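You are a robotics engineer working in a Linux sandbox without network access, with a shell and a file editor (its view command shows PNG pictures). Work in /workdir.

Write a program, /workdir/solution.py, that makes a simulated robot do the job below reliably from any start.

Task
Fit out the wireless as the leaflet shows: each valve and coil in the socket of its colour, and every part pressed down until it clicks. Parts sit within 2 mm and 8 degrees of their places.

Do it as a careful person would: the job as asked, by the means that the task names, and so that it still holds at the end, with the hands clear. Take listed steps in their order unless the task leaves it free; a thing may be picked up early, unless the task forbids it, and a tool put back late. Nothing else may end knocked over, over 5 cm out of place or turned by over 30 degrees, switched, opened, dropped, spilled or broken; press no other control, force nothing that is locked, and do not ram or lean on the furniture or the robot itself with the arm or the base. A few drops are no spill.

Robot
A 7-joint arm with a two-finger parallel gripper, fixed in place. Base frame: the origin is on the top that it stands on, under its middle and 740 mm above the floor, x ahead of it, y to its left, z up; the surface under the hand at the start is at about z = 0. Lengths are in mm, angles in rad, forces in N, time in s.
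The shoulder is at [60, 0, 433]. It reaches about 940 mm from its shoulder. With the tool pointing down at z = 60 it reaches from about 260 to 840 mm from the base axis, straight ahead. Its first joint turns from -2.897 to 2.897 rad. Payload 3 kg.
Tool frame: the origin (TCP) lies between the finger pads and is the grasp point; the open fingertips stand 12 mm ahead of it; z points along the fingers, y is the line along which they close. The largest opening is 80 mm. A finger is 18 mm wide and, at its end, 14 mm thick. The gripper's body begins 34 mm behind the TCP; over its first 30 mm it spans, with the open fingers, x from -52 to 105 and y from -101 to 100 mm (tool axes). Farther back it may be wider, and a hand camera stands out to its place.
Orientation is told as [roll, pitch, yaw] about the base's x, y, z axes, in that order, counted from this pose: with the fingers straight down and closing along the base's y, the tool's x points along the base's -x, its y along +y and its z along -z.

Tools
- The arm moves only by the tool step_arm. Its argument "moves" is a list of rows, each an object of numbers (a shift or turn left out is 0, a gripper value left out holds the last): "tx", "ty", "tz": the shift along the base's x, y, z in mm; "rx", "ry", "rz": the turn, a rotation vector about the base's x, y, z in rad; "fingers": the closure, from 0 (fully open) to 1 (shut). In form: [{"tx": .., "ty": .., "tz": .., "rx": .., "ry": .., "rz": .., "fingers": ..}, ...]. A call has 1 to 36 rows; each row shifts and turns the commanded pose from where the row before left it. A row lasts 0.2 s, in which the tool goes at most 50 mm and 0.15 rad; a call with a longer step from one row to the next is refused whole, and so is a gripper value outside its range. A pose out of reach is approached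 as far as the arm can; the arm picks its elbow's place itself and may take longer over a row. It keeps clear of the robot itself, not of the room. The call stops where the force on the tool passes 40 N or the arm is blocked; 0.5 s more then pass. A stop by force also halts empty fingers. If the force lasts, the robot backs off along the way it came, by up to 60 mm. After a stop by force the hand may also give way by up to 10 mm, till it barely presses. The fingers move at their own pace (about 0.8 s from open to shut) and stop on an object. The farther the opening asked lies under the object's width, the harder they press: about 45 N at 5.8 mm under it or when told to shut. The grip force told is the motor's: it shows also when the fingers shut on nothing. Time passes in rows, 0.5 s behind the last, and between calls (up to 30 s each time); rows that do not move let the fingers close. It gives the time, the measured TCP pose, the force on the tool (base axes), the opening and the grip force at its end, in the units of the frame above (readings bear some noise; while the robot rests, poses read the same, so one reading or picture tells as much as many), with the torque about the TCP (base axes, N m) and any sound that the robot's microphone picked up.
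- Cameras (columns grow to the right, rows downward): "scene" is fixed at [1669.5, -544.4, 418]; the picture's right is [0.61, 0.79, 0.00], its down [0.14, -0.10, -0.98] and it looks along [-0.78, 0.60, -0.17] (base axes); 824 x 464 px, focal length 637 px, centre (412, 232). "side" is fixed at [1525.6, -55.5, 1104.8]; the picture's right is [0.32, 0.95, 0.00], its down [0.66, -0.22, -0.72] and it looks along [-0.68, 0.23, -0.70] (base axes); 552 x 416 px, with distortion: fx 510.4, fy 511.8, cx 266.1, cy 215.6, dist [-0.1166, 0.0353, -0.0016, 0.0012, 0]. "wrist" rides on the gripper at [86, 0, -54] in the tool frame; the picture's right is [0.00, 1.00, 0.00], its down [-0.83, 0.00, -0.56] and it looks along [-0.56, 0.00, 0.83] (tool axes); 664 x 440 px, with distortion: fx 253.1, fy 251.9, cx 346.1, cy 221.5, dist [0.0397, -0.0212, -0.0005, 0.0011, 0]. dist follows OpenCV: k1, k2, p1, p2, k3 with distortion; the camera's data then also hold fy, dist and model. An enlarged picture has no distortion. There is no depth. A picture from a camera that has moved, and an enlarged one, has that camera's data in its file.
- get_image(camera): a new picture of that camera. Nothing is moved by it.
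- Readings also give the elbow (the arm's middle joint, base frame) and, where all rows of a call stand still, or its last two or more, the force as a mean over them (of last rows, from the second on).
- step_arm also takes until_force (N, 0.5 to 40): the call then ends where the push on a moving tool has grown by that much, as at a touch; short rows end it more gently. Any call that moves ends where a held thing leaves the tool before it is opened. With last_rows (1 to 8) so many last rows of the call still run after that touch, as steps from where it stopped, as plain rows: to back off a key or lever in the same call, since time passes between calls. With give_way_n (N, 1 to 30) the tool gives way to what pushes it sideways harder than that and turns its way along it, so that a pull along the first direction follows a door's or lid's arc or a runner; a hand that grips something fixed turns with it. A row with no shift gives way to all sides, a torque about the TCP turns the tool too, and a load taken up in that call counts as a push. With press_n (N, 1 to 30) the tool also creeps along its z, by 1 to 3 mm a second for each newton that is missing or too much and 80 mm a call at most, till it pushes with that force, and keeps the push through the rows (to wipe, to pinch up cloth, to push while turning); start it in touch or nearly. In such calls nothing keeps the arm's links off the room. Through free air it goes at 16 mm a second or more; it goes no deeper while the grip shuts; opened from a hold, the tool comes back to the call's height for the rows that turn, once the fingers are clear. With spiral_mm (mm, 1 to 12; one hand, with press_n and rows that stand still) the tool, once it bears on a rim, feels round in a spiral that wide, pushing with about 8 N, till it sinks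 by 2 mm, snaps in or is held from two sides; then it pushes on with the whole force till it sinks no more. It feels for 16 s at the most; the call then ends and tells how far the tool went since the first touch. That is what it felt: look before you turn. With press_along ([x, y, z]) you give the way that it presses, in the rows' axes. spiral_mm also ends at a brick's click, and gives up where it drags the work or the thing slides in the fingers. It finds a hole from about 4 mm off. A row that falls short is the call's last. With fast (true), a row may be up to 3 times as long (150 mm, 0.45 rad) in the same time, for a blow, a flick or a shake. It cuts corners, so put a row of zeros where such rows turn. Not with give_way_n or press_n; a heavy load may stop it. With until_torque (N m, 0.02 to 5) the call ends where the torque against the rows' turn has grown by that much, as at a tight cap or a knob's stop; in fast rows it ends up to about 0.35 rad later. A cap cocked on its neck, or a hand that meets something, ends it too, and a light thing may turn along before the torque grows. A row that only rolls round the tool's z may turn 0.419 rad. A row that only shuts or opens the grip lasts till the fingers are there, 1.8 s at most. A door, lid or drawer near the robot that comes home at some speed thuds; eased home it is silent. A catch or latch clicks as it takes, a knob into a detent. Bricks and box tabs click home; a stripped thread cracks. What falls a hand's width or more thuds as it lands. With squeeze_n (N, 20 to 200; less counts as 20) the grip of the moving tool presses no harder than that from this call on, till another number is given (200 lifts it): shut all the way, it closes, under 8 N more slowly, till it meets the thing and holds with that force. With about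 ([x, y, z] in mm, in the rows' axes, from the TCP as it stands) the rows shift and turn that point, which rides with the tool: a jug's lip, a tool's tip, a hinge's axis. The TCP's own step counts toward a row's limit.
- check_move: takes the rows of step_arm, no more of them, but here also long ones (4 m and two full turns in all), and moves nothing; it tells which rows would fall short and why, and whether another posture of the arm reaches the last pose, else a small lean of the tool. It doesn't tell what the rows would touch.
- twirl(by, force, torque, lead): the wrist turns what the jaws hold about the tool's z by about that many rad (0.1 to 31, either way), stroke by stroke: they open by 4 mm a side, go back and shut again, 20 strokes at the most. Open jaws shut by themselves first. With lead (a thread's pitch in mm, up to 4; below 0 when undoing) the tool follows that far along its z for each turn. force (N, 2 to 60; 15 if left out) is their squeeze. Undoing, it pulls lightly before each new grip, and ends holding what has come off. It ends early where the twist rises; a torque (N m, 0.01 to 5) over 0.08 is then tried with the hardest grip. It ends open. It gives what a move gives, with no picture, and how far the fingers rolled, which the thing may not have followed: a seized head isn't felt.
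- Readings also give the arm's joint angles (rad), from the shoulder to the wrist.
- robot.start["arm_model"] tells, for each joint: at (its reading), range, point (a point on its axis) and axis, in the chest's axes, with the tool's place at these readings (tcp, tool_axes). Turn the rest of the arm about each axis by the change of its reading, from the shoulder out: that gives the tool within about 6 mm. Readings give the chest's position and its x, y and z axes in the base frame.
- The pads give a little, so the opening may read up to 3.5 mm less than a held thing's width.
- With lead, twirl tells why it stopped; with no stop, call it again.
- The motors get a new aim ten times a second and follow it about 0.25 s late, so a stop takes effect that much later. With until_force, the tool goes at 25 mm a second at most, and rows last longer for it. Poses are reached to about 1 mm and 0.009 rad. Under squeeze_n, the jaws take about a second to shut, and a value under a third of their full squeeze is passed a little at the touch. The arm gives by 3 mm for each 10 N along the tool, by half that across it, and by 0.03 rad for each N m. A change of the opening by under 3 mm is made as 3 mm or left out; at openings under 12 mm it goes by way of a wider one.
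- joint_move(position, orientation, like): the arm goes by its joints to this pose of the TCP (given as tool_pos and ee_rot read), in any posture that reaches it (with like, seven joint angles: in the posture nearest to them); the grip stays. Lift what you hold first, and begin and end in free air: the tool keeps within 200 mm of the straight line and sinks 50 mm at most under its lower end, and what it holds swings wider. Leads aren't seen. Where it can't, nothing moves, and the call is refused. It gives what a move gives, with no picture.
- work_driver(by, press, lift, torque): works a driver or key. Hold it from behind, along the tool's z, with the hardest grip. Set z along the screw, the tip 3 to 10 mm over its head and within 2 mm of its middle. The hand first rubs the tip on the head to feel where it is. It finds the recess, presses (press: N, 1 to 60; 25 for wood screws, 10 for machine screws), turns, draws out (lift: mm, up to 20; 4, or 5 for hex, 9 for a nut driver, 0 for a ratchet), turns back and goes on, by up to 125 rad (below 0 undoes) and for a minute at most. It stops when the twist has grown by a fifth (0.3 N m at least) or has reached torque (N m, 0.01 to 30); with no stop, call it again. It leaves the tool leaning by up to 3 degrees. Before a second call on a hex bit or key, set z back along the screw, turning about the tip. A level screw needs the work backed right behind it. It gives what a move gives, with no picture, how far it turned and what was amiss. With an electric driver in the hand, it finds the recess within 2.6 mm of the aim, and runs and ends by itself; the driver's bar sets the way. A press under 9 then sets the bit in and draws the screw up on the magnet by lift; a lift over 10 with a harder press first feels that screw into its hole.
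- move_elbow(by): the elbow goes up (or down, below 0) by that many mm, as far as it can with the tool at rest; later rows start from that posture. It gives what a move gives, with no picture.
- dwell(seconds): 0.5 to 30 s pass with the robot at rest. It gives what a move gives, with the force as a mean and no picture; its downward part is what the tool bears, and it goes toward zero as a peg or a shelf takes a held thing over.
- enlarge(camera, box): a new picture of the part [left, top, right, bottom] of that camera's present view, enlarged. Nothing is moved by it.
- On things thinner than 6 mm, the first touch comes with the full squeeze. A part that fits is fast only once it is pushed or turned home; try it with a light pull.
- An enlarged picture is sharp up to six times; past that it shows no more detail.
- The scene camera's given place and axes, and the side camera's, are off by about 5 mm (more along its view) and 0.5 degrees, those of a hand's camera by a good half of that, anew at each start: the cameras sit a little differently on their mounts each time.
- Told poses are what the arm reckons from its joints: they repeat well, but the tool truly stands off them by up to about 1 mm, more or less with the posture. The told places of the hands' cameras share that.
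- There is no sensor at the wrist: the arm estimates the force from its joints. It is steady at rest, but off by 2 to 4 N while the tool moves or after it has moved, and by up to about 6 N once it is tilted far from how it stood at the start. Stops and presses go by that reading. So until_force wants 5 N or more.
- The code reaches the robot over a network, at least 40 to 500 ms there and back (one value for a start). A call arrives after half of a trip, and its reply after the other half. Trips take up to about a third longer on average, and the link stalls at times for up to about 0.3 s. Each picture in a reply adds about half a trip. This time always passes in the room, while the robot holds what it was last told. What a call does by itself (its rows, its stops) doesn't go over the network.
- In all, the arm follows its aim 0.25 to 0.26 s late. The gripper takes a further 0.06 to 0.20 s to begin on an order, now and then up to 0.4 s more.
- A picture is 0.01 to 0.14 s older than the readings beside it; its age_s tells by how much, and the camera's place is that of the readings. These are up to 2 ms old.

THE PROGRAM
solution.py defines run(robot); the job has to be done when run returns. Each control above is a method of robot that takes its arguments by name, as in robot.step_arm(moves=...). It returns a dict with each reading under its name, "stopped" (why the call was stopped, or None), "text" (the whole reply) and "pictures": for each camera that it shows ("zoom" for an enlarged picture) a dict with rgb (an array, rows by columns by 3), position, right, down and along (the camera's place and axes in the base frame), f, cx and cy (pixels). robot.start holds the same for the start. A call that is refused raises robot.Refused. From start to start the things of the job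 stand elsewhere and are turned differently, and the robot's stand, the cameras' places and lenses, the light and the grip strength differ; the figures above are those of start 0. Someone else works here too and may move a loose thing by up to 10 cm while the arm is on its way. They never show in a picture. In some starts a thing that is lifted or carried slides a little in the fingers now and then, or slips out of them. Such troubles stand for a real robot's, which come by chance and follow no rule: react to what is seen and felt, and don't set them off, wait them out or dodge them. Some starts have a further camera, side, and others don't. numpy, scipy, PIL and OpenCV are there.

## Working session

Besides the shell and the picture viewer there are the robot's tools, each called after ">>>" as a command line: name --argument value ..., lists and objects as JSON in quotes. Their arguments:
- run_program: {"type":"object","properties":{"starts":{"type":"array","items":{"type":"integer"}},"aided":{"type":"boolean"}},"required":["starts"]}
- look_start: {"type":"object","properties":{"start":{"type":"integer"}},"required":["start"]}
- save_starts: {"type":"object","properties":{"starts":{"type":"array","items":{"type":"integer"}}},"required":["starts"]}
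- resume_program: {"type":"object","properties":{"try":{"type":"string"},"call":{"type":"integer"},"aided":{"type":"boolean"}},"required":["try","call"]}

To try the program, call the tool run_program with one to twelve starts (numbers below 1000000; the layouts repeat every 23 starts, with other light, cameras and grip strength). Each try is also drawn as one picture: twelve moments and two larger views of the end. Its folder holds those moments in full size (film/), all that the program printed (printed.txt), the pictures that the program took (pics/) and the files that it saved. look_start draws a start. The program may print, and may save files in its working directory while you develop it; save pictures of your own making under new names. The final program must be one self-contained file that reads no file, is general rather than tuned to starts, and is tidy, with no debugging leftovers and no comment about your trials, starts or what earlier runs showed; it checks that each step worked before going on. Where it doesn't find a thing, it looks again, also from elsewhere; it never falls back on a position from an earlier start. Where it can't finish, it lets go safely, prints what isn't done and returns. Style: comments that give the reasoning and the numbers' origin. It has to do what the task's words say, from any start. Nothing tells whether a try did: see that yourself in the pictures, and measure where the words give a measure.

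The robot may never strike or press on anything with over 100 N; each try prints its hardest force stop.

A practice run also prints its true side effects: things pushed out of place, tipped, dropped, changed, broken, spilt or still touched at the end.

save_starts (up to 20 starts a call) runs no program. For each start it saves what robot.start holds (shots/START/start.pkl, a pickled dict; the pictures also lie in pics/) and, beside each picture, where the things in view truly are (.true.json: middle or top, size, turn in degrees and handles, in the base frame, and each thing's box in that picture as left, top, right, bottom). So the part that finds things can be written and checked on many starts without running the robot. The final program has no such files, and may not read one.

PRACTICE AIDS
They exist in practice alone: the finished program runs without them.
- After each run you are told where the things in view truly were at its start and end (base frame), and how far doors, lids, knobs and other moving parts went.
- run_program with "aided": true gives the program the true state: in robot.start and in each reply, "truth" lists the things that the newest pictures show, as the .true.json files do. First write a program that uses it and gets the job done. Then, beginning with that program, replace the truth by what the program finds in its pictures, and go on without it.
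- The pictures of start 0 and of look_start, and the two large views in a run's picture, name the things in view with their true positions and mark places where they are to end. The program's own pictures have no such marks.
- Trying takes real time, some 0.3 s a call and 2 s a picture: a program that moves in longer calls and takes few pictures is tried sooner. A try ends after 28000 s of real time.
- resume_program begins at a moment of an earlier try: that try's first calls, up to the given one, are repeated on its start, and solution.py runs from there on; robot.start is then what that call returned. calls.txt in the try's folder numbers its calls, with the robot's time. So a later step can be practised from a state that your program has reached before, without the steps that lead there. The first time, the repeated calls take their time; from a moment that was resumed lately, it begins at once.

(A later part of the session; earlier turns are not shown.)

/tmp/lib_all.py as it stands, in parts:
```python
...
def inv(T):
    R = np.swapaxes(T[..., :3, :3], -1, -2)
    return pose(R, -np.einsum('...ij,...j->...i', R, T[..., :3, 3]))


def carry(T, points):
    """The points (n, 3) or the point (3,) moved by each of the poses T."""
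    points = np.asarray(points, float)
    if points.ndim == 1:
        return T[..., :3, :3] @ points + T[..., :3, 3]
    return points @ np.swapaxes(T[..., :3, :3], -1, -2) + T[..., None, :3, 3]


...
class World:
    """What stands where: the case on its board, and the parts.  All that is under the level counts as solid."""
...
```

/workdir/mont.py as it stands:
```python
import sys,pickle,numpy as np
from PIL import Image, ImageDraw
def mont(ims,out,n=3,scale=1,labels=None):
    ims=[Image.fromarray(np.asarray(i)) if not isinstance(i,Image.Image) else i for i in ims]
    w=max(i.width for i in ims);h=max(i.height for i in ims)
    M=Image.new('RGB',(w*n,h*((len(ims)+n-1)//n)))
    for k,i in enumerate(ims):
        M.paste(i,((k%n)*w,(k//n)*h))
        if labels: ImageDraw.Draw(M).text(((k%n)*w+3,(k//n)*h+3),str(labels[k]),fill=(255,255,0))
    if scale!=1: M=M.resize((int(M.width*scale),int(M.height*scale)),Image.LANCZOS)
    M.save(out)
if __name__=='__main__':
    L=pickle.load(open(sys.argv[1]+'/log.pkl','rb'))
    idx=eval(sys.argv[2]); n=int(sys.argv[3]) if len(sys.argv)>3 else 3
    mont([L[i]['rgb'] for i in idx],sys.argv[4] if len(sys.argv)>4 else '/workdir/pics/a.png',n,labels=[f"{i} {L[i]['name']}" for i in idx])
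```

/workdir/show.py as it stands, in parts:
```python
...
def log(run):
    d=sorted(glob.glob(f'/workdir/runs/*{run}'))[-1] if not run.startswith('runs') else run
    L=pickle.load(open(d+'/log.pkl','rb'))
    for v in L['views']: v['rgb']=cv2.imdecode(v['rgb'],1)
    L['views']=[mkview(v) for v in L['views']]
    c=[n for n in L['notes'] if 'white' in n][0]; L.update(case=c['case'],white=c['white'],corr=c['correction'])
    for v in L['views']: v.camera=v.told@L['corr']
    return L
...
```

```bash
cd /workdir; cat src/j_job.py
```

```text
# --------------------------------------------------------------------------
# The job
# --------------------------------------------------------------------------

SQUEEZE = 40.0
TOUCH = 8.0             # the force's reading wanders by up to 4 N while the arm moves
PRESS_STEP = 2.2        # adds about 7 N, since the arm gives by 3 mm for each 10 N
HARDEST_PUSH = 38.0     # under the 40 N at which the robot stops and backs off
# How far above its seat a part first meets what it goes onto: the valve's top, the spindle; else its pins' length.
ENTRY = {'can': SOCKET_TOP + SHAPES['grey valve'].top - PANEL_TOP, 'knob': SPINDLE_TOP - PANEL_TOP}
# Pins find their holes from about 1.2 mm and 6 degrees off.  These are the places to try in turn: along the
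# camera's line of sight, where one camera is least sure, across it, and turned by so many degrees.
PECKS = ((0, 0, 0), (1.3, 0, 0), (-1.3, 0, 0), (0, 1.2, 0), (0, -1.2, 0), (0, 0, 6), (0, 0, -6), (2.6, 0, 0),
         (-2.6, 0, 0), (1.3, 1.2, 0), (1.3, -1.2, 0), (-1.3, 1.2, 0), (-1.3, -1.2, 0), (0, 2.4, 0), (0, -2.4, 0))
FINGER_MARKS = np.array([(0, 20, 0), (0, -20, 0), (0, 0, -35)])


class Job(Lookout):

    def __init__(self, robot):
        super().__init__(Arm(robot))
        self.failed_grips = []        # tool poses at which a part could not be taken
        self.failed_holds = []        # (part, tilt of the fingers) with which it would not go in

    # ---- taking and letting go

    def take(self, name, grip, width):
        """Pick the part up with this grip."""
        arm, shape = self.arm, SHAPES[name]
        T, others = self.world.parts[name], self.world.without(name)
        self.failed_grips.append(T @ grip)        # until it proves otherwise
        # Open as wide as the neighbours allow: that forgives more.
        openings = np.minimum(width + np.array([PLAY, 10, 14, 20]), FULL_OPENING)
        costs, q = hand_costs(others, np.tile(T @ grip, (len(openings), 1, 1)), openings, arm.q)
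        k = (costs - 0.05 * openings).argmin()
        before = T @ grip @ pose(p=-APPROACH * UP)
        if not np.isfinite(costs[k]):
            raise Setback(f'no room to take the {name}')
        arm.fingers(openings[k])
        arm.come(self.world, before, T @ grip, q[k])
        # A last look, since the part may have been moved while the arm was on its way.
        view = self.picture_of(carry(T, shape.hull[::5]), 12)
        seen, share = fit_edges(shape, T, [view], others, (4, 2, 1.2), (1, 1, 1, 0.03, 0.03, 0.03), pins=False)
        vote, area = Search([view], self.world, self.white).judge(name, seen)
        dev_note('before', name, openings[k], share, vote, area, seen[:3, 3] - T[:3, 3], apart(name, T, seen), views=[view], items=[(name, seen)])  #DEV
        if share < (0.15 if vote > 0.2 else 0.35) or apart(name, T, seen) > 4:
            raise Setback(f'the {name} is not where it was')
        tool = shifted(T @ grip, (seen @ grip - T @ grip)[:3, 3])

        def give_up(why):
            arm.held, self.world = None, others.with_part(name, seen)
            arm.fingers(openings[k])
            arm.line(before, step=15)
            return Setback(f'{why} the {name}')

        arm.steer(tool @ pose(p=-12 * UP), until_force=TOUCH) or arm.steer(tool, until_force=TOUCH)
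        dev_note('  at grip', *difference(tool, arm.tool), arm.force)  #DEV
        if np.linalg.norm(arm.tool[:3, 3] - tool[:3, 3]) > 3:
            raise give_up('the hand met something at')
        arm.fingers(0, squeeze_n=SQUEEZE)
        dev_note('  gripped', arm.opening, width, arm.force, arm.reply['grip_force'])  #DEV
        if abs(arm.opening + 1 - width) > 4:
            raise give_up('the fingers missed')
        arm.held, arm.grip_width, self.world = name, arm.opening, others
        self.loosen_spin(name)
        # The pads have centred the part between them.
        arm.in_hand = inv(arm.tool) @ seen
        arm.in_hand = shifted(arm.in_hand, -carry(arm.in_hand, grip[2, 3] * UP) * [0, 1, 0])
        down = arm.aim
        if arm.line(shifted(down, 25 * UP), until_force=15) and arm.tool[2, 3] < down[2, 3] + 20:
            arm.line(down, until_force=TOUCH)
            raise give_up('something holds down')
        self.failed_grips.pop()
        arm.rise(self.world)

    def let_go(self):
        """Open the fingers as far as there is room, and draw them back off the part."""
        arm, name = self.arm, self.arm.held
        T, arm.held = arm.tool @ arm.in_hand, None
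        openings = np.minimum(arm.grip_width + 1 + np.array([20, 14, 10, PLAY]), FULL_OPENING)
        gaps = np.array([self.world.gap(arm.tool, finger_points(opening)) for opening in openings])
        self.world = self.world.with_part(name, T)
        self.loosen_spin(name)
        arm.fingers(openings[np.argmax(gaps >= min(4, gaps[-1] - 0.5))])
        back = arm.aim @ pose(p=-np.array([10, 20, 30, APPROACH])[:, None] * UP)
        arm.line(back[np.argmax(np.r_[self.world.without(name).gap(back[1:], arm.moving_points()) < 1, True])], step=12)

    # ---- putting a held part in its place

    def has_room(self, place):
        """Whether the hand, as it now holds the part, is clear of everything with the part at this place."""
        return self.world.gap(place @ inv(self.arm.in_hand), np.concatenate(
            [HAND_FINE, finger_points(self.arm.grip_width + PLAY - 1)])) > 0.5

    def hover(self, place, q, height):
        """Bring the held part to this height over the place and measure it anew; tell whether the plan still holds."""
        arm, planned = self.arm, self.arm.in_hand
        arm.come(self.world, shifted(place @ inv(planned), height * UP), place @ inv(planned), q)
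        self.measure_held()
        change = np.linalg.norm(carry(inv(planned), HAND_COARSE) - carry(inv(arm.in_hand), HAND_COARSE), axis=1).max()
        return change < 20 and self.has_room(place)

    def offset(self, place):
        """Where the held part's lower end is, seen from the place."""
        arm = self.arm
        return carry(arm.tool @ arm.in_hand, SHAPES[arm.held].bottom * UP) - carry(place, SHAPES[arm.held].bottom * UP)

    def lower(self, place, entry):
        """Lower the held part onto the place till it touches, most exactly at the entry height; return the height left."""
        arm = self.arm

        def go(height):
            return arm.steer(shifted(place @ inv(arm.in_hand), height * UP), until_force=TOUCH)

        heights = [entry + extra for extra in (7, 4, 2.5) if entry + extra < self.offset(place)[2] - 1]
        if not any(go(height) for height in heights):
            for height in entry + np.array([2, 1.5, 1.2, 1]):
                if np.linalg.norm(self.offset(place)[:2]) < 0.45 or go(height):
                    break
            dev_note('  entering', self.offset(place), difference(place, arm.tool @ arm.in_hand)[1] / DEG)  #DEV
            go(-3.0)
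        dev_note('  touched', self.offset(place), arm.force)  #DEV
        return self.offset(place)[2]

    def feel_in(self, place, entry):
        """Lower the part; while it lands on the rim, try again a little to the side.  Return where it went in, or None."""
        arm = self.arm
        along = unit((place[:3, 3] - (arm.tool @ self.camera.mount)[:3, 3]) * [1, 1, 0])
        for a, b, spin in PECKS:
            there = shifted(place, a * along + b * np.cross(UP, along)) @ pose(turn(2, spin * DEG))
            if spin and not (len(SHAPES[arm.held].pins) and self.has_room(there)):
                continue
            left = self.lower(there, entry)
            if left < entry - 3:
                dev_note('in', arm.held, (a, b, spin), ((self.offset(place) * [1, 1, 0]) @ frame_along(along))[:0:-1], arm.clicked)  #DEV
                return there
            arm.line(shifted(arm.aim, (max(entry - left, 0) + 7) * UP))
            if left > entry + 5:
                break         # it isn't the rim that is in the way
        return None

    def press(self, want):
        """Press straight down through the tool pose want until a click is heard, or as hard as is allowed.

        Under load the arm gives sideways as well, which would tilt the part by 2 degrees; so each step steers back.
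        """
        arm = self.arm

        def lean_on(deeper):
            shift, twist = difference(arm.tool, want)
            stopped = arm.line(pose(Rotation.from_rotvec(0.7 * twist).as_matrix() @ arm.aim[:3, :3],
                                    arm.aim[:3, 3] + 1.3 * shift * [1, 1, 0] - deeper * UP))
            dev_note('  press', arm.tool[:3, 3] - want[:3, 3], arm.force, arm.clicked, aim=arm.aim, tool=arm.tool, force=arm.force, torque=arm.reply['torque'])  #DEV
            return stopped

        for _ in range(14):
            spare = 1 - np.linalg.norm(arm.force) / HARDEST_PUSH
            if arm.clicked or spare < 0.05 or lean_on(min(PRESS_STEP, 11 * spare)):
                break
        # The click comes about 1 mm before the part sits flat.
        for _ in range(2):
            if arm.clicked and (arm.force[2] < 14 or np.linalg.norm(arm.tool[:2, 3] - want[:2, 3]) > 0.6):
                lean_on(1.5 * (arm.force[2] < 14))
        # Take the load off, or the arm springs down as the fingers open.
        arm.line(shifted(arm.tool, -0.8 * UP))

    def thumb(self, name):
        """Press on the top of a part that stands on its seat, with shut fingers."""
        arm = self.arm
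        yaw, lean = grid(np.arange(0, 360, 30), (0, 20)).T * DEG
        top = carry(self.world.parts[name], SHAPES[name].top * UP)
        tools = pose(turn(2, yaw) @ turn(1, lean) @ FINGERS_DOWN, top) @ pose(p=(0, 0, -12))
        costs, q = hand_costs(self.world.without(name), tools, np.zeros(len(tools)), arm.q)
        k = (costs + 3 * lean).argmin()
        if np.isfinite(costs[k]):
            arm.rise(self.world)
            arm.fingers(0)
            arm.come(self.world, shifted(tools[k], 14 * UP), tools[k], q[k])
            arm.line(shifted(tools[k], -3 * UP), until_force=TOUCH)
            self.press(arm.tool)
            arm.line(shifted(arm.aim, 20 * UP))
            arm.fingers(FULL_OPENING)

    def seat(self, name, place, q):
        """Put the held part on its seat and press it home; False if it has to be planned anew."""
        arm, entry = self.arm, ENTRY.get(name, PIN_LENGTH)
        if not self.hover(place, q, entry + 18):
            return False
        if name == 'can':
            # The valve leaves 7 mm all round; it is the socket that has to be met exactly.
            entry = SOCKET_TOP - PANEL_TOP
            if arm.steer(shifted(place @ inv(arm.in_hand), (entry + 18) * UP), until_force=TOUCH):
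                raise Setback('the can does not go over the valve')
        arm.clicked = False
        there = self.feel_in(self.sight(CASE_MARKS, place), entry)
        if there is None:
            self.failed_holds.append((name, np.arctan2(-arm.in_hand[0, 2], -arm.in_hand[2, 2]) / DEG))
            raise Setback(f'the {name} does not go in')
        # The holes have by now put the pins in their true place.
        self.press(shifted(there, self.offset(there) * [1, 1, 0]) @ inv(arm.in_hand))
        dev_note('pressed', name, arm.clicked, self.offset(there), arm.force)  #DEV
        self.let_go()
        if not arm.clicked:
            self.thumb(name)
        if not arm.clicked:
            raise Setback(f'the {name} did not click')
        self.world = self.world.with_part(name, pose(there[:3, :3], self.world.seat(name)[:3, 3]))
        self.seated.add(name)
        self.check_seats([name], [self.picture_of(carry(self.world.parts[name], SHAPES[name].hull[::5]), 10)])
        return True

    def park(self, name, onward, shun=()):
        """Set the held part down where it can be taken better; False if that has to be planned anew."""
        arm = self.arm
        found = best_parking(self.world, name, arm.in_hand, arm.grip_width + 1, onward, self.spin_known(name), shun)
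        if found is None:
            raise Setback(f'no place to set the {name} down')
        place, q = found
        dev_note('park', name, carry(inv(self.world.board), place[:3, 3]), place[:3, 2])  #DEV
        if not self.hover(place, q, 25):
            return False
        if abs(place[2, 3] - RACK_TOP) < 3 and place[2, 2] > 0.99:
            place = self.sight(RACK_MARKS, place)
            x = place[:3, :3].T @ (arm.tool @ arm.in_hand)[:3, 0]
            if self.feel_in(place @ pose(turn(2, np.arctan2(x[1], x[0]))), PIN_LENGTH) is None:
                raise Setback(f'the {name} does not go into the rack')
            arm.line(shifted(arm.tool, -0.3 * UP))
            self.let_go()
        else:
            arm.line(shifted(place @ inv(arm.in_hand), 12 * UP), until_force=TOUCH)
            self.set_down()
        return True

    def set_down(self):
        """Lower the held part gently onto whatever is under it, and let go."""
        arm = self.arm
        self.spins.pop(arm.held, None)
        lowest = carry(arm.tool, arm.moving_points())[:, 2].min()
        arm.line(shifted(arm.aim, -(lowest + 5) * UP), until_force=6)
        arm.line(shifted(arm.tool, -0.3 * UP))
        self.let_go()

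    # ---- choosing what to do

    def push(self, name, start, q, stroke):
        """Slide the part along with shut fingers, a stretch at a time."""
        arm = self.arm
        dev_note('push', name, carry(inv(self.world.board), start[:3, 3]), stroke @ self.world.board[:3, :3])  #DEV
        stroke = stroke * min(1, 130 / np.linalg.norm(stroke))
        arm.fingers(0)
        arm.come(self.world, start, shifted(start, stroke), q)
        begin = arm.tool[:3, 3]
        arm.line(shifted(start, stroke), until_force=12)
        gone = arm.tool[:3, 3] - begin
        dev_note('pushed', np.linalg.norm(gone), arm.force)  #DEV
        self.world = self.world.with_part(name, shifted(self.world.parts[name], gone - 6 * unit(gone)))
        self.spins.pop(name, None)
        arm.line(shifted(arm.tool, -4 * unit(stroke)))
        arm.rise(self.world.without(name))

    def at_its_turn(self, name):
        """The world as it will be when the part's turn comes, if the others of its step go first."""
        step = next(k for k, names in enumerate(STEPS) if name in names)
        earlier = [n for names in STEPS[:step + 1] for n in names if n != name and n not in self.seated]
        return World(self.world.case, {**{n: self.world.seat(n) for n in earlier},
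                                       **{n: T for n, T in self.world.parts.items() if n in self.seated or n == name}})

    def choose_grip(self, name, to_seat):
        """The best grip on a loose part, its width, and the onward costs of all grips; what has failed costs more."""
        grips = grips_of(name)
        future = self.world if to_seat else self.at_its_turn(name)
        seat = seat_costs(future, name)
        for tilt in (tilt for part, tilt in self.failed_holds if part == name):
            seat = seat + 4 * np.exp(-((grips.tilt[:, None] - tilt) / 12) ** 2)
        onward = onward_costs(future.without(name), name, seat)
        costs = onward if self.spin_known(name) else any_spin(name, onward)
        marks = carry(self.world.parts[name] @ grips.tools, FINGER_MARKS)
        for failed in self.failed_grips:
            unlike = np.linalg.norm(marks - carry(failed, FINGER_MARKS), axis=-1).max(-1)
            costs = costs + 6 * np.exp(-(unlike / 25) ** 2)
        cost, grip, width = best_grip(self.world, name, costs)
        dev_note('grip', name, cost, dev_grip(inv(grip)), width)  #DEV
        if not np.isfinite(cost):
            raise Setback(f'no grip on the {name}')
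        return grip, width, onward

    def move(self, name, to_seat, shun=()):
        """One pick and place: onto the seat if that is wanted and the grip allows it, else to a better place."""
        arm = self.arm
        grip, width, onward = self.choose_grip(name, to_seat)
        self.take(name, grip, width)
        to_seat &= self.measure_held()
        for _ in range(5):
            places = self.world.seat(name) @ symmetric_turns(name)
            costs, q = placing_costs(self.world, name, arm.in_hand, arm.grip_width + 1, places, arm.q)
            dev_note('  seat costs', costs.min())  #DEV
            if to_seat and np.isfinite(costs.min()):
                done = self.seat(name, places[costs.argmin()], q[costs.argmin()])
            else:
                done = self.park(name, onward, shun)
            arm.rise(self.world)
            if done:
                return
        raise Setback(f'the {name} keeps sliding in the fingers')

    def advance(self, name, to_seat):
        """Do the next thing toward getting the part seated, or only out into the open."""
        self.arm.fingers(FULL_OPENING)
        self.inspect(name)
        if can_take(self.world, name):
            return self.move(name, to_seat)
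        other, push = way_to_free(self.world, name, self.loose)
        if other != name:
            self.inspect(other)
            other, push = way_to_free(self.world, name, self.loose)
        if push:
            self.push(other, *push)
        else:
            self.move(other, False, [self.world.parts[name][:3, 3]])

    def recover(self):
        """After a setback: set down what is held, and get the hand into free air."""
        arm = self.arm
        if not self.world:
            return
        for _ in range(4):
            with contextlib.suppress(Setback, arm.robot.Refused, ValueError):
                arm.rise(self.world)
                if not arm.held:
                    return arm.fingers(FULL_OPENING)
                self.measure_held()
                self.park(arm.held, np.zeros(grips_of(arm.held).cost.shape))
        with contextlib.suppress(Setback, arm.robot.Refused):
            if arm.held:
                self.set_down()
            arm.rise(self.world)

    @property
    def waiting(self):
        return [name for step in STEPS for name in step if name not in self.seated]

    def next_step(self):
        """Work on the part whose turn it is; False if that isn't to be found."""
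        due = [name for name in next(step for step in STEPS if self.waiting[0] in step)
               if name in self.loose]
        if not due:
            return False
        # A part that the seated ones would hem in has to come out while there is still room.
        hemmed = [name for name in self.waiting if name in self.loose and name != due[0]
                  and not np.isfinite(best_grip(self.at_its_turn(name), name)[0])]
        dev_note('== next', due[0], hemmed)  #DEV
        self.advance(*((hemmed[0], False) if hemmed else (due[0], True)))
        return True

    def last_look(self):
        """Look the finished wireless over from the front and the back, which also leaves the hand well clear."""
        middle = carry(self.world.case, 100 * UP)
        views = [self.overview(middle, np.arctan2(*side * self.world.case[1::-1, 1])) for side in (1, -1)]
        self.check_seats(self.seated - {'grey valve'}, views)        # that one is under the can

    def work(self):
        in_vain = setbacks = 0
        for _ in range(90):
            try:
                if not self.world:
                    self.survey(self.find_case())
                if not self.waiting:
                    return self.last_look()
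                # A part that isn't seen may be hidden by another: go on as far as possible, and then look again.
                missing, left = len(self.missing), len(self.waiting)
                if missing and in_vain < 1 or not self.next_step():
                    self.survey()
                    in_vain = in_vain + 1 if len(self.missing) >= missing else 0
                if in_vain > 3:
                    return print('Not found:', ', '.join(self.missing))
                setbacks *= len(self.waiting) == left
            # A ValueError is what a fit makes of a picture that shows nothing of use.
            except (Setback, self.arm.robot.Refused, ValueError) as setback:
                print('Setback:', setback)
                dev_setback()  #DEV
                self.recover()
                in_vain, setbacks = 0, setbacks + 1
                if setbacks > 14:
                    return print('Too many setbacks with one part.')


def run(robot):
    job = Job(robot)
    try:
        job.work()
    finally:
        if job.waiting:
            job.recover()
        print('Not fitted: ' + ', '.join(job.waiting) if job.waiting else 'All parts are seated and have clicked.')
```

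```bash
cd /workdir; cat dev.py xdrop.py build.py nt.sh show.py t23.py; ls runs | tail -30
```

```text
import pickle, time, traceback
DEV = {'views': [], 'notes': [], 'arm': None, 'setbacks': 0}
np.set_printoptions(suppress=True, precision=2, linewidth=200)


def dev_view(view, arm, reply):
    view.index = len(DEV['views'])
    d = dict(view.__dict__); d['rgb'] = cv2.imencode('.png', view.rgb.astype(np.uint8))[1]
    d['truth'] = reply.get('truth'); d['q'] = arm.q
    DEV['views'].append(d); DEV['arm'] = arm


def dev_grip(in_hand):
    G = inv(in_hand); z = G[:3, 2]
    return 'h%.0f a%.0f t%.0f' % (G[2, 3], np.arctan2(-G[2, 0], -z[2]) / DEG, np.arctan2(G[1, 1], G[0, 1]) / DEG)


def dev_note(*what, views=(), **more):
    def f(x):
        return '%.2f' % x if isinstance(x, (float, np.floating)) else str(x)
    text = ' '.join(map(f, what))
    t = DEV['arm'].reply['time_s'] if DEV['arm'] else 0
    line = '%d t%.0f %s %s' % (len(DEV['notes']), t, text, ['v%d' % v.index for v in views][-2:] if views else '')
    job = DEV.get('job')
    DEV['notes'].append(dict(more, line=line, views=[v.index for v in views], parts=dict(job.world.parts) if job and job.world else {},
                             seated=set(job.seated) if job else set(), q=job.arm.q if job else None, in_hand=job.arm.in_hand if job else None))


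def dev_setback():
    DEV['setbacks'] += 1
    dev_note('!! SETBACK', traceback.format_exc().strip().splitlines()[-1])
    if DEV['setbacks'] > DEV_MAX_SETBACKS:
        raise RuntimeError('too many setbacks')


DEV_MAX_SETBACKS = 8
_run = run
_init = Job.__init__


def _dev_init(self, robot):
    _init(self, robot); DEV['job'] = self


Job.__init__ = _dev_init


def run(robot):
    t0 = time.time()
    try:
        _run(robot)
    except Exception:
        dev_note('!! CRASH', traceback.format_exc()[-900:])
        print(traceback.format_exc()[-200:])
    job = DEV['job']
    print('seated', len(job.seated), 'setbacks', DEV['setbacks'], 'sim %.0f real %.0f cpu %.0f' % (job.arm.reply['time_s'], time.time() - t0, time.process_time()), 'views', len(DEV['views']))
    open('notes.txt', 'w').write('\n'.join(n['line'] for n in DEV['notes']) + '\n')
    pickle.dump({'views': DEV['views'], 'notes': DEV['notes']}, open('log.pkl', 'wb'))


_note = Arm.note


def _dev_reply(self, reply):
    _note(self, reply)
    if reply.get('stopped') and 'grown' not in str(reply['stopped']) and DEV['arm']:
        import re
        kind = re.sub(r'[-0-9.]+', '', str(reply['stopped']))
        DEV.setdefault('stops', []).append(kind)
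        if DEV['stops'].count(kind) < 3 or '40' in str(reply['stopped']):
            dev_note('  stopped', str(reply['stopped'])[:150], traceback.extract_stack()[-3].name, traceback.extract_stack()[-4].name)


Arm.note = _dev_reply

DEV_MAX_SETBACKS = 30
DEV.update(lost=set(), drops=0, rng=np.random.default_rng(int(time.time() * 1000) % 2 ** 31), pending=None)
KEY = {'grey valve': 'grey radio', 'gold valve': 'gold radio', 'red valve': 'red radio', 'can': 'screening can', 'aerial': 'frame aerial', 'knob': 'tuning knob', 'green coil': 'green tuning', 'blue coil': 'blue tuning'}
_glide = Arm.glide


def _drop_glide(self, rows):
    if not self.held or len(rows) < 5 or DEV['drops'] >= 9 or DEV['rng'].random() > 0.5:
        return _glide(self, rows)
    DEV['drops'] += 1
    k = int(DEV['rng'].integers(0, len(rows) - 3))
    first = max(0, k - 25)
    if first:
        _glide(self, rows[:first + 1])
    some = rows[first:k + 4]
    moves = [as_row(*difference(A, B)) for A, B in zip(some, some[1:])]
    moves[k - first]['fingers'] = float(max(0, 1 - (self.opening + 7) / 80))
    name, B = self.held, inv(DEV['job'].world.board)
    T = B @ rows[k + 2] @ self.in_hand
    v = carry(B @ rows[k + 3] @ self.in_hand, SHAPES[name].middle) - carry(T, SHAPES[name].middle)
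    self.note(self.robot.step_arm(moves=moves))
    self.aim = some[-1]
    self.fingers(FULL_OPENING * 0 + self.opening + 3)
    self.robot.dwell(seconds=6)
    truth = self.robot.enlarge(camera='wrist', box=[100, 100, 200, 200]).get('truth') or []
    end = [t for t in truth if KEY[name] in t['name']]
    where = carry(B, np.array(end[0]['centre'])) if end else np.full(3, np.nan)
    dev_note('## DROP', name, 'at', carry(T, SHAPES[name].middle).round(), 'axis', T[:3, 2].round(1), 'v', (v * 5).round(), '->', where.round(), end[0].get('tilt') if end else None)
    self.grip_width = 99
    self.check_hold()
    dev_note('## still held', self.opening)
    raise Setback('dev: caught again')


Arm.glide = _drop_glide
_view = dev_view


def dev_view(view, arm, reply):
    _view(view, arm, reply)
    for t in reply.get('truth') or []:
        for name, key in KEY.items():
            if key in t['name'] and t['centre'][2] < -100 and name not in DEV['lost']:
                DEV['lost'].add(name); dev_note('## LOST', name)


Lookout.missing = property(lambda self: [n for n in SEARCH_ORDER if n not in self.world.parts and n != self.arm.held and n not in DEV['lost']])
Job.waiting = property(lambda self: [n for step in STEPS for n in step if n not in self.seated and n not in DEV['lost']])
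import glob,sys,re
src=''.join(open(f).read() for f in sorted(glob.glob('/workdir/src/[a-z]_*.py')))
if 'final' in sys.argv:
    src=''.join(l for l in src.splitlines(True) if not l.rstrip().endswith('#DEV'))
    src=re.sub(r'\n{4,}','\n\n\n',src)
    assert 'dev_' not in src
else:
    src+=open('/workdir/dev.py').read()
    for a in sys.argv[1:]: src+='\n'+open(a).read()
compile(src,'solution.py','exec')
open('/workdir/solution.py','w').write(src); print(len(src.splitlines()),'lines')
#!/bin/bash
# nt.sh RUN FROM TO : notes without the chatter
f=$(ls -d /workdir/runs/*$1 | tail -1)/notes.txt
awk -v a=${2:-0} -v b=${3:-100000} '$1+0>=a && $1+0<=b && $1 ~ /^[0-9]+$/' $f | grep -v -E "${4:-beside|  press |entering|search }" | sed "s/\['v/v/; s/', 'v/,/; s/'\]$//; s/  */ /g; s/<run_path>.Setback://" | cut -c1-130
import sys
from data import *
def log(run):
    d=sorted(glob.glob(f'/workdir/runs/*{run}'))[-1] if not run.startswith('runs') else run
    L=pickle.load(open(d+'/log.pkl','rb'))
    for v in L['views']: v['rgb']=cv2.imdecode(v['rgb'],1)
    L['views']=[mkview(v) for v in L['views']]
    c=[n for n in L['notes'] if 'white' in n][0]; L.update(case=c['case'],white=c['white'],corr=c['correction'])
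    for v in L['views']: v.camera=v.told@L['corr']
    return L
MARKS={'case':CASE_MARKS,'rack':RACK_MARKS}
if __name__=='__main__':
    L=log(sys.argv[1]); ims=[]; lab=[]
    for a in sys.argv[2].split(','):
        if a[0]=='v': ims.append(L['views'][int(a[1:])].rgb.astype(np.uint8)); lab.append(a); continue
        n=L['notes'][int(a)]
        for k in n['views'][-4:]:
            items=[(MARKS.get(s,s),T) for s,T in n.get('items',[])]
            ims.append(draw(L['views'][k],items,World(L['case'],{a:b for a,b in n['parts'].items() if a not in dict(n.get('items',[]))}))); lab.append('v%d '%k+n['line'][:90])
    n=min(len(ims),2 if len(ims)<=4 else 3)
    mont(ims,'pics/a.png',n,float(sys.argv[3]) if len(sys.argv)>3 else 1 if n<3 else .8,lab)
from show import *
np.set_printoptions(suppress=True,precision=2,linewidth=200)
L=log('015_start6'); n=L['notes'][287]
W=World(L['case'],n['parts']); T=W.parts['knob']; print(T[:3,3],carry(inv(W.board),T[:3,3]),L['case'][:3,3],np.arctan2(L['case'][1,0],L['case'][0,0])/DEG)
g=grips_of('knob'); tools=(T@g.tools); ok=np.isfinite(g.cost)&(tools[...,2,2]<0.05); tools=tools[ok]; tilt=np.broadcast_to(g.tilt[:,None],ok.shape)[ok]
O=W.without('knob')
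gap=hand_gap(O,tools,33.); print(len(tools),(gap>1.5).sum(),np.unique(tilt[gap>1.5]))
t=tools[gap>1.5]; tl=tilt[gap>1.5]
q,which=postures(t,0.12); print(len(q),len(np.unique(which)))
aw=awkwardness(q); cl=clumsiness(q); ag=O.arm_gap(q)
print((aw<8).sum(),np.isfinite(cl).sum(),(ag>12).sum(),((aw<8)&np.isfinite(cl)&(ag>12)).sum(),(np.isfinite(aw)&np.isfinite(cl)&(ag>12)).sum())
k=np.argsort(-ag*np.isfinite(aw))[:10]
for i in k: print(q[i],aw[i].round(1),cl[i].round(1),ag[i].round(1),tl[which[i]],t[which[i]][:3,2])
c,qq=hand_costs(O,t,np.full(len(t),33.)); print(np.isfinite(c).sum())
009_start18
009_start19
009_start20
009_start21
009_start22
010_start10
011_start10
012_start0
012_start10
012_start2
013_start0
014_start1
014_start10
014_start2
015_start0
015_start11
015_start3
015_start4
015_start5
015_start6
015_start7
015_start8
015_start9
016_start0
017_start12
017_start5
017_start6
018_start12
018_start13
018_start14
```

```bash
cd /workdir; for r in 018_start12 018_start13 018_start14; do echo == $r; grep -E "##|!!|== next|pressed|park |push" runs/$r/notes.txt | cut -c1-170 | head -70; done
```

```text
== 018_start12
9 t45 == next grey valve [] 
36 t145 pressed grey valve True [-0.1   0.22 -0.15] [-2.3  1.3 -4.1] 
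38 t151 == next can [] 
48 t196 ## DROP can at [-107.   -5.  151.] axis [0.8 0.5 0.5] v [39. 40. 35.] -> [-189.   14.   36.] 90 
49 t206 !! SETBACK <run_path>.Dropped: the can left the fingers 
52 t224 == next can [] 
61 t279 ## DROP can at [-90.  77. 214.] axis [-0.9 -0.1  0.5] v [-1. 15.  9.] -> [-226.   -7.   36.] 90 
62 t288 !! SETBACK <run_path>.Dropped: the can left the fingers 
64 t310 == next can [] 
83 t378 pressed can True [-0.37  0.16 -0.95] [-3.   0.2  4.2] 
85 t381 == next gold valve [] 
96 t436 ## DROP gold valve at [ -84. -161.   69.] axis [-0.  -1.   0.1] v [ 8. 37. 16.] -> [ -59. -182.   23.] 101 
97 t445 !! SETBACK <run_path>.Dropped: the gold valve left the fingers 
99 t461 == next gold valve [] 
122 t533 pressed gold valve True [ 0.54  0.7  -0.28] [1.  3.9 0.8] 
124 t538 == next red valve [] 
148 t595 pressed red valve True [-0.5   0.59 -0.14] [-3.   6.4 -5.2] 
150 t601 == next aerial [] 
159 t633 park aerial [  80. -105.   24.] [0. 0. 1.] 
160 t648 ## DROP aerial at [  92. -100.  126.] axis [0.  0.1 1. ] v [-58. -25.   6.] -> [151. -33.  22.] 96 
161 t657 !! SETBACK <run_path>.Dropped: the aerial left the fingers 
163 t676 == next aerial [] 
178 t730 park blue coil [ -80. -105.   24.] [0. 0. 1.] 
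193 t785 == next aerial [] 
199 t816 !! SETBACK <run_path>.Setback: the blue coil is not where it was 
201 t836 == next aerial ['blue coil'] 
205 t851 push blue coil [ 28.15 -50.72  32.48] [-106.   -0.    0.] 
206 t877 pushed 105.09 [3.8 3.3 4. ] 
207 t880 == next aerial [] 
213 t905 !! SETBACK <run_path>.Setback: the blue coil is not where it was 
215 t927 == next aerial [] 
229 t975 park green coil [ -80. -105.   24.] [0. 0. 1.] 
236 t1000 == next aerial [] 
238 t1017 !! SETBACK <run_path>.Setback: no way to take the aerial 
239 t1020 == next aerial [] 
241 t1035 !! SETBACK <run_path>.Setback: no way to take the aerial 
242 t1038 == next aerial [] 
244 t1053 !! SETBACK <run_path>.Setback: no way to take the aerial 
245 t1057 == next aerial [] 
247 t1072 !! SETBACK <run_path>.Setback: no way to take the aerial 
248 t1075 == next aerial [] 
250 t1090 !! SETBACK <run_path>.Setback: no way to take the aerial 
251 t1094 == next aerial [] 
253 t1108 !! SETBACK <run_path>.Setback: no way to take the aerial 
254 t1112 == next aerial [] 
256 t1127 !! SETBACK <run_path>.Setback: no way to take the aerial 
257 t1130 == next aerial [] 
259 t1146 !! SETBACK <run_path>.Setback: no way to take the aerial 
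260 t1149 == next aerial [] 
262 t1164 !! SETBACK <run_path>.Setback: no way to take the aerial 
263 t1167 == next aerial [] 
265 t1182 !! SETBACK <run_path>.Setback: no way to take the aerial 
266 t1186 == next aerial [] 
268 t1201 !! SETBACK <run_path>.Setback: no way to take the aerial 
269 t1204 == next aerial [] 
271 t1219 !! SETBACK <run_path>.Setback: no way to take the aerial 
== 018_start13
9 t45 == next grey valve [] 
22 t130 ## DROP grey valve at [-72. -68. 113.] axis [ 1.  -0.2  0.2] v [13. 21. 12.] -> [-39. -51.  26.] 90 
23 t139 !! SETBACK <run_path>.Dropped: the grey valve left the fingers 
25 t158 == next grey valve [] 
31 t175 push grey valve [ 21.88 -52.44  32.33] [-126.   -0.    0.] 
32 t199 pushed 126.08 [0.6 2.2 0.8] 
33 t202 == next grey valve [] 
41 t227 !! SETBACK <run_path>.Setback: the arm came to an unfit posture 
42 t228 == next grey valve [] 
53 t264 park grey valve [-247.49 -302.54   15.76] [-0.5  -0.87  0.  ] 
55 t270 ## DROP grey valve at [-151.  -65.  117.] axis [ 1.  -0.1  0. ] v [ 32. -31.  44.] -> [-159.  -58.   26.] 90 
56 t279 !! SETBACK <run_path>.Dropped: the grey valve left the fingers 
58 t298 == next grey valve [] 
69 t341 park grey valve [-247.49 -302.54   15.76] [-0.5  -0.87  0.  ] 
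70 t351 ## DROP grey valve at [-270. -300.   43.] axis [-0.9 -0.4  0. ] v [-24. -52. -12.] -> [-260. -295.   16.] 90 
71 t360 !! SETBACK <run_path>.Dropped: the grey valve left the fingers 
73 t380 == next grey valve [] 
86 t419 ## DROP grey valve at [-260. -294.   75.] axis [-0.9 -0.4 -0. ] v [ 0.  0. 55.] -> [-246. -292.   16.] 90 
87 t429 !! SETBACK <run_path>.Dropped: the grey valve left the fingers 
89 t449 == next grey valve [] 
119 t531 pressed grey valve True [-0.5  -0.2   1.34] [-0.2  0.8  0.3] 
121 t534 == next can [] 
135 t606 park can [-263.1  -265.05   25.5 ] [ 0.5  -0.87  0.  ] 
136 t619 ## DROP can at [-237. -226.   86.] axis [ 0.8 -0.5 -0.2] v [-17. -39. -16.] -> [-305. -206.   26.] 90 
137 t629 !! SETBACK <run_path>.Dropped: the can left the fingers 
139 t648 == next can [] 
161 t721 pressed can True [-2.03  0.51 -0.45] [0.5 5.6 5.5] 
163 t727 == next gold valve [] 
175 t769 ## DROP gold valve at [ 123. -221.  237.] axis [0.7 0.7 0.1] v [-0. 51. 42.] -> [ 251. -182.   23.] 101 
176 t778 !! SETBACK <run_path>.Dropped: the gold valve left the fingers 
178 t798 == next gold valve [] 
189 t838 park gold valve [ -80. -105.   24.] [0. 0. 1.] 
195 t862 == next gold valve [] 
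206 t899 ## DROP gold valve at [-35.   8. 155.] axis [0. 0. 1.] v [16. 41.  1.] -> [-308. -204.   19.] 91 
207 t909 !! SETBACK <run_path>.Dropped: the gold valve left the fingers 
224 t914 !! CRASH Traceback (most recent call last):
== 018_start14
9 t33 == next grey valve [] 
21 t99 ## DROP grey valve at [-207. -106.   86.] axis [-0.1 -1.  -0.2] v [26. 19. 19.] -> [-267. -107.   26.] 90 
22 t107 !! SETBACK <run_path>.Dropped: the grey valve left the fingers 
24 t126 == next grey valve [] 
36 t165 ## DROP grey valve at [-165.  -70.  127.] axis [ 1.  -0.1  0. ] v [25. 27. 23.] -> [-171.  -31.   26.] 90 
37 t173 !! SETBACK <run_path>.Dropped: the grey valve left the fingers 
39 t189 == next grey valve [] 
55 t242 park can [-400. -285.    0.] [0. 0. 1.] 
57 t258   stopped stopped in row 1: the force on the tool changed by as much as was asked; the commanded pose now lies on the row's line, as far along as the tool got set
58 t262 == next grey valve [] 
70 t294 park grey valve [-277.53 -227.61   15.96] [0.87 0.5  0.  ] 
71 t299 ## DROP grey valve at [-226. -172.   59.] axis [ 1.  -0.2 -0. ] v [-24. -63. -18.] -> [-220. -159.   26.] 90 
72 t308 !! SETBACK <run_path>.Dropped: the grey valve left the fingers 
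74 t322 == next grey valve [] 
84 t358 !! SETBACK <run_path>.Dropped: the grey valve left the fingers 
86 t376 == next grey valve [] 
107 t423 pressed grey valve False [0.65 0.03 3.06] [0.8 1.9 8.2] 
116 t446 == next can [] 
131 t496 pressed can True [ 0.43 -0.6  -0.35] [ 1.1  1.2 -1.2] 
133 t500 == next gold valve [] 
145 t532 park gold valve [ -80. -105.   24.] [0. 0. 1.] 
146 t543 ## DROP gold valve at [ -53. -103.  102.] axis [-0.1  0.1  1. ] v [-67.  -4.  -4.] -> [-57. -58.  33.] 103 
147 t551 !! SETBACK <run_path>.Dropped: the gold valve left the fingers 
149 t568 == next gold valve [] 
163 t606 park gold valve [-425.11 -310.09   18.78] [0. 1. 0.] 
164 t610 ## DROP gold valve at [-78. -75. 107.] axis [-0.6  0.8 -0.2] v [-58. -37. -11.] -> [-42. -61.  29.] 90 
165 t619 !! SETBACK <run_path>.Dropped: the gold valve left the fingers 
167 t633 == next gold valve [] 
173 t648 push gold valve [ 24.92 -57.29  32.36] [-106.    0.    0.] 
174 t676 pushed 106.00 [ 0.7  0.3 -0.6] 
175 t678 == next gold valve [] 
180 t709 !! SETBACK <run_path>.Setback: the hand met something on its way in 
181 t710 == next gold valve [] 
192 t739 park gold valve [-160. -105.   24.] [0. 0. 1.] 
193 t749 ## DROP gold valve at [-171.  -78.   97.] axis [ 0.3 -0.8  0.5] v [ 3. -6.  1.] -> [-105.  -52.   29.] 90 
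194 t757 !! SETBACK <run_path>.Dropped: the gold valve left the fingers 
196 t775 == next gold valve [] 
200 t790 push gold valve [-39.24 -46.55  32.  ] [-45.79  -4.38   0.  ] 
201 t811 pushed 45.88 [ 0.6  0.8 -0.4] 
202 t813 == next gold valve [] 
215 t842 park gold valve [-160. -105.   24.] [0. 0. 1.] 
217 t850 ## DROP gold valve at [-162. -100.   97.] axis [-0.1  0.2  1. ] v [  5. -12.   9.] -> [-202.    4.   29.] 90 
218 t858 !! SETBACK <run_path>.Dropped: the gold valve left the fingers 
235 t863 !! CRASH Traceback (most recent call last):
```

```bash
cd /workdir; cat data.py | head -60; nproc; free -g
```

```text
import glob,pickle,json,numpy as np
src=''.join(open(f).read() for f in sorted(glob.glob('/workdir/src/[a-z]_*.py')))
open('/tmp/lib_all.py','w').write(src)
exec(compile(src,'/tmp/lib_all.py','exec'))
from mont import mont
NAMES={'grey radio valve':'grey valve','gold radio valve':'gold valve','red radio valve':'red valve','green tuning coil':'green coil','blue tuning coil':'blue coil','frame aerial':'aerial','screening can':'can','tuning knob':'knob','wireless case':'case','beige work board':'board','wireless leaflet':'leaflet'}
def mkview(d):
    v=View.__new__(View); v.__dict__.update(d); v.rgb=np.asarray(v.rgb,np.float32); return v
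def truth(s):
    T={}
    for f in glob.glob(f'/workdir/shots/{s%23}/pics/*.true.json'):
        for t in json.load(open(f))['things']: T[NAMES.get(t['name'],t['name'])]=t
    return T
def load(s):
    f=sorted(glob.glob(f'/workdir/runs/00[789]_start{s}/log.pkl'))[-1]
    L=pickle.load(open(f,'rb'))
    L['views']=[mkview(d) for d in L['views']]
    L['T']=truth(s)
    for t in L['truth']: L['T'][NAMES.get(t['name'],t['name'])]=t
    L['by']=lambda *tags:[v for v,t in zip(L['views'],L['tags']) if t in tags]
    return L
def oldview(p,corr=np.eye(4)):
    st=p['state']; tool=pose(Rotation.from_euler('xyz',st['ee_rot']).as_matrix()@FINGERS_DOWN,st['tool_pos'])
    return View(p,inv(tool)@camera_pose(p),corr,st['gripper_width'])
def draw(view,items,world=None,scale=1,box=None):
    im=cv2.resize(view.rgb.clip(0,255).astype(np.uint8),None,fx=scale,fy=scale,interpolation=cv2.INTER_CUBIC)
    far=pose(p=(5000,0,0))
    for shape,T in items:
        shape=SHAPES[shape] if isinstance(shape,str) else shape
        P,_,pin=visible_outline(shape,T,view,world or World(far),1.5)
        for (u,v),k in zip((view.project(P)+.5)*scale-.5,pin):
            cv2.circle(im,(int(u*16),int(v*16)),12,(0,255,255) if k else (255,0,255),-1,cv2.LINE_AA,4)
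    return im
def crop(view,im,p,r,scale=1,size=200):
    uv=(view.project(p)+.5)*scale; rr=r*view.f/np.linalg.norm(p-view.eye)*scale
    M=np.array([[size/2/rr,0,size/2-uv[0]*size/2/rr],[0,size/2/rr,size/2-uv[1]*size/2/rr]])
    return cv2.warpAffine(im,M,(size,size),flags=cv2.INTER_AREA if rr>size/2 else cv2.INTER_LINEAR)
2
               total        used        free      shared  buff/cache   available
Mem:               3           0           3           0           0           3
Swap:              0           0           0
```

```bash
cd /workdir; ./nt.sh 018_start13 204 230 "zzz" | head -40; tail -25 runs/018_start13/notes.txt | cut -c1-200; ./nt.sh 018_start14 100 116 "zzz";  ./nt.sh 018_start14 176 182 "zzz"
```

```text
204 t894 held gold valve 0.55 True 2.23 h45 a45 t112 v98,99
205 t894 seat costs 0.57 
206 t899 ## DROP gold valve at [-35. 8. 155.] axis [0. 0. 1.] v [16. 41. 1.] -> [-308. -204. 19.] 91 
207 t909 !! SETBACK <run_path>.Dropped: the gold valve left the fingers 
208 t910 escape None [-0.26 0.46 0.2 2.43 0.82 0.87 -2.78] [-0.17 0.24 -0.34 2.24 0.35 1.63 0.05] 
209 t910 escape None [-0.26 0.46 0.2 2.43 0.82 0.87 -2.78] [-0.11 0.31 -0.26 2.12 0.33 1.67 0.29] 
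210 t910 escape None [-0.26 0.46 0.2 2.43 0.82 0.87 -2.78] [-0.31 0.34 0.03 2.07 0.19 1.7 0.17] 
211 t910 escape None [-0.26 0.46 0.2 2.43 0.82 0.87 -2.78] [-0.04 0.22 -0.5 2.17 0.34 1.74 0.05] 
212 t910 escape None [-0.26 0.46 0.2 2.43 0.82 0.87 -2.78] [-0.59 -0.12 0.16 2.62 0.08 0.39 -2.83] 
213 t910 escape None [-0.26 0.46 0.2 2.43 0.82 0.87 -2.78] [-0.51 -0.16 0.05 2.55 0.05 0.51 -2.83] 
214 t910 escape None [-0.26 0.46 0.2 2.43 0.82 0.87 -2.78] [-0.43 -0.06 0.13 2.4 -0.29 0.66 -2.47] 
215 t910 escape None [-0.26 0.46 0.2 2.43 0.82 0.87 -2.78] [-0.56 0.82 0.03 1.24 0.12 2.01 -0.07] 
216 t910 escape None [-0.26 0.46 0.2 2.43 0.82 0.87 -2.78] [ 0.19 0.53 -0.08 1.68 -0.13 0.72 -2.11] 
217 t910 escape None [-0.26 0.46 0.2 2.43 0.82 0.87 -2.78] [ 0.19 0.33 -0.1 2.09 -0.21 0.33 -1.99] 
218 t910 escape None [-0.26 0.46 0.2 2.43 0.82 0.87 -2.78] [ 0.32 0.39 -0.21 1.95 -0.19 0.55 -1.75] 
219 t910 escape None [-0.26 0.46 0.2 2.43 0.82 0.87 -2.78] [ 0.06 0.45 0.02 1.89 0.28 0.41 -2.95] 
220 t910 escape None [-0.26 0.46 0.2 2.43 0.82 0.87 -2.78] [ 0.16 0.26 0.25 2.09 -0.39 0.66 -1.63] 
221 t910 escape None [-0.26 0.46 0.2 2.43 0.82 0.87 -2.78] [ 0.47 0.48 0. 1.7 -0.29 0.99 -1.75] 
222 t910 escape None [-0.26 0.46 0.2 2.43 0.82 0.87 -2.78] [ 0.43 0.31 -0. 2.12 -0.34 0.57 -1.63] 
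223 t910 escape None [-0.26 0.46 0.2 2.43 0.82 0.87 -2.78] [-0.01 0.83 0.07 1.3 0.67 1.69 0.65] 
224 t914 !! CRASH Traceback (most recent call last):
220 t910   escape None [-0.26  0.46  0.2   2.43  0.82  0.87 -2.78] [ 0.16  0.26  0.25  2.09 -0.39  0.66 -1.63] 
221 t910   escape None [-0.26  0.46  0.2   2.43  0.82  0.87 -2.78] [ 0.47  0.48  0.    1.7  -0.29  0.99 -1.75] 
222 t910   escape None [-0.26  0.46  0.2   2.43  0.82  0.87 -2.78] [ 0.43  0.31 -0.    2.12 -0.34  0.57 -1.63] 
223 t910   escape None [-0.26  0.46  0.2   2.43  0.82  0.87 -2.78] [-0.01  0.83  0.07  1.3   0.67  1.69  0.65] 
224 t914 !! CRASH Traceback (most recent call last):
  File "solution.py", line 2493, in run
    _run(robot)
    ~~~~^^^^^^^
  File "solution.py", line 2436, in run
    job.work()
    ~~~~~~~~^^
  File "solution.py", line 2418, in work
    self.survey()
    ~~~~~~~~~~~^^
  File "solution.py", line 1886, in survey
    self.search(views)
    ~~~~~~~~~~~^^^^^^^
  File "solution.py", line 1894, in search
    vote, area = search.judge(name, self.world.parts[name])
                 ~~~~~~~~~~~~^^^^^^^^^^^^^^^^^^^^^^^^^^^^^^
  File "solution.py", line 1445, in judge
    return total[0] / max(area[0], 1), area[0]
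           ~~~~~^^^
TypeError: 'int' object is not subscriptable
 
100 t414 sight 0.62 [ 0.53 -0.32 0.24] v59
101 t418 entering [-0.29 -0.29 12.44] [ 0.13 -0.08 0.16] 
102 t420 stopped stopped in row 1: the force on the tool changed by as much as was asked; the commanded pose now lies on the row's
103 t420 touched [ 0.55 -0.13 3.04] [ 0.5 3.4 -9.6] 
104 t420 in grey valve (0, 0, 0) [0.17 0.53] False 
105 t421 press [0.08 0.52 3.14] [-0.1 2.4 -1.8] False 
106 t422 press [-0.12 0.32 3.04] [1.2 2.2 4.6] False 
107 t423 pressed grey valve False [0.65 0.03 3.06] [0.8 1.9 8.2] 
108 t427 escape None [ 0.51 0.46 0.34 2.36 -0.8 1.23 -3.32] [-1.15 0.47 1.42 2.78 -1.06 0.54 -2.94] 
109 t429 swing None [ 0.52 0.37 0.4 2.31 -0.7 1.34 -3.4 ] [-1.15 0.47 1.42 2.78 -1.06 0.54 -2.94] 
110 t439 press [-0.1 -0.4 -0.1] [-0.8 0. 6.4] False 
111 t440 press [ 0.5 0.5 -0.5] [-0.8 0. 11.9] False 
112 t441 press [-0.7 -0.5 -2.5] [-1.2 -0.2 13.8] True 
113 t442 press [-0.6 -0.4 -2.6] [-3. -3.1 18.7] True 
114 t443 press [-0.4 -0.2 -2.5] [-5.1 -4.4 18.9] True 
115 t446 check grey valve 0.64 1.14 14.80 [ 0.36 -0.55 -0.7 ] v60
116 t446 == next can [] 
176 t692 inspect gold valve 1.93 41.80 0.66 47.04 v90,91
177 t692 spin gold valve -9 0.08 all -9 0.08 
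178 t692 beside knob 1.94 15.89 0.72 0.41 v90,91
179 t692 grip gold valve 9.04 h41 a50 t160 38.00 
180 t709 !! SETBACK  the hand met something on its way in 
181 t710 == next gold valve [] 
182 t721 inspect gold valve 1.93 40.22 0.65 0.66 v92,93
```

```bash
cd /workdir; cat > t27.py <<'EOF'
from show import *
import time
np.set_printoptions(suppress=True,precision=2,linewidth=200)
L=log('018_start12'); n=L['notes'][237]; print(n['line'])
W=World(L['case'],n['parts']); 
for k,T in W.parts.items(): print(k,carry(inv(W.board),T[:3,3]),W.board[:3,:3].T@T[:3,2],W.board[:3,:3].T@T[:3,0])
print(W.board)
pickle.dump((L['case'],n['parts'],n['seated']),open('w27.pkl','wb'))
EOF
python t27.py; python show.py 018_start12 237
```

```text
237 t1017 inspect aerial 2.05 50.68 0.54 3.28 ['v119', 'v120']
grey valve [-98. 103.  80.] [0. 0. 1.] [-0. -1.  0.]
knob [-208.68   62.79   10.03] [ 0. -0.  1.] [ 0.7  -0.71 -0.  ]
can [-98. 103.  68.] [0. 0. 1.] [-0. -1.  0.]
gold valve [-28. 103.  80.] [0. 0. 1.] [0. 1. 0.]
red valve [ 38. 103.  80.] [0. 0. 1.] [1. 0. 0.]
aerial [100.3  -67.67  27.82] [ 0.81  0.58 -0.12] [-0.59  0.8  -0.13]
blue coil [-197.15  -37.75   28.1 ] [ 1.   -0.05 -0.  ] [ 0.    0.09 -1.  ]
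green coil [ -80.11 -105.11   23.63] [0. 0. 1.] [ 0.26  0.97 -0.  ]
[[  0.71  -0.71   0.   438.01]
 [  0.71   0.71   0.   239.42]
 [  0.     0.     1.     0.27]
 [  0.     0.     0.     1.  ]]
```

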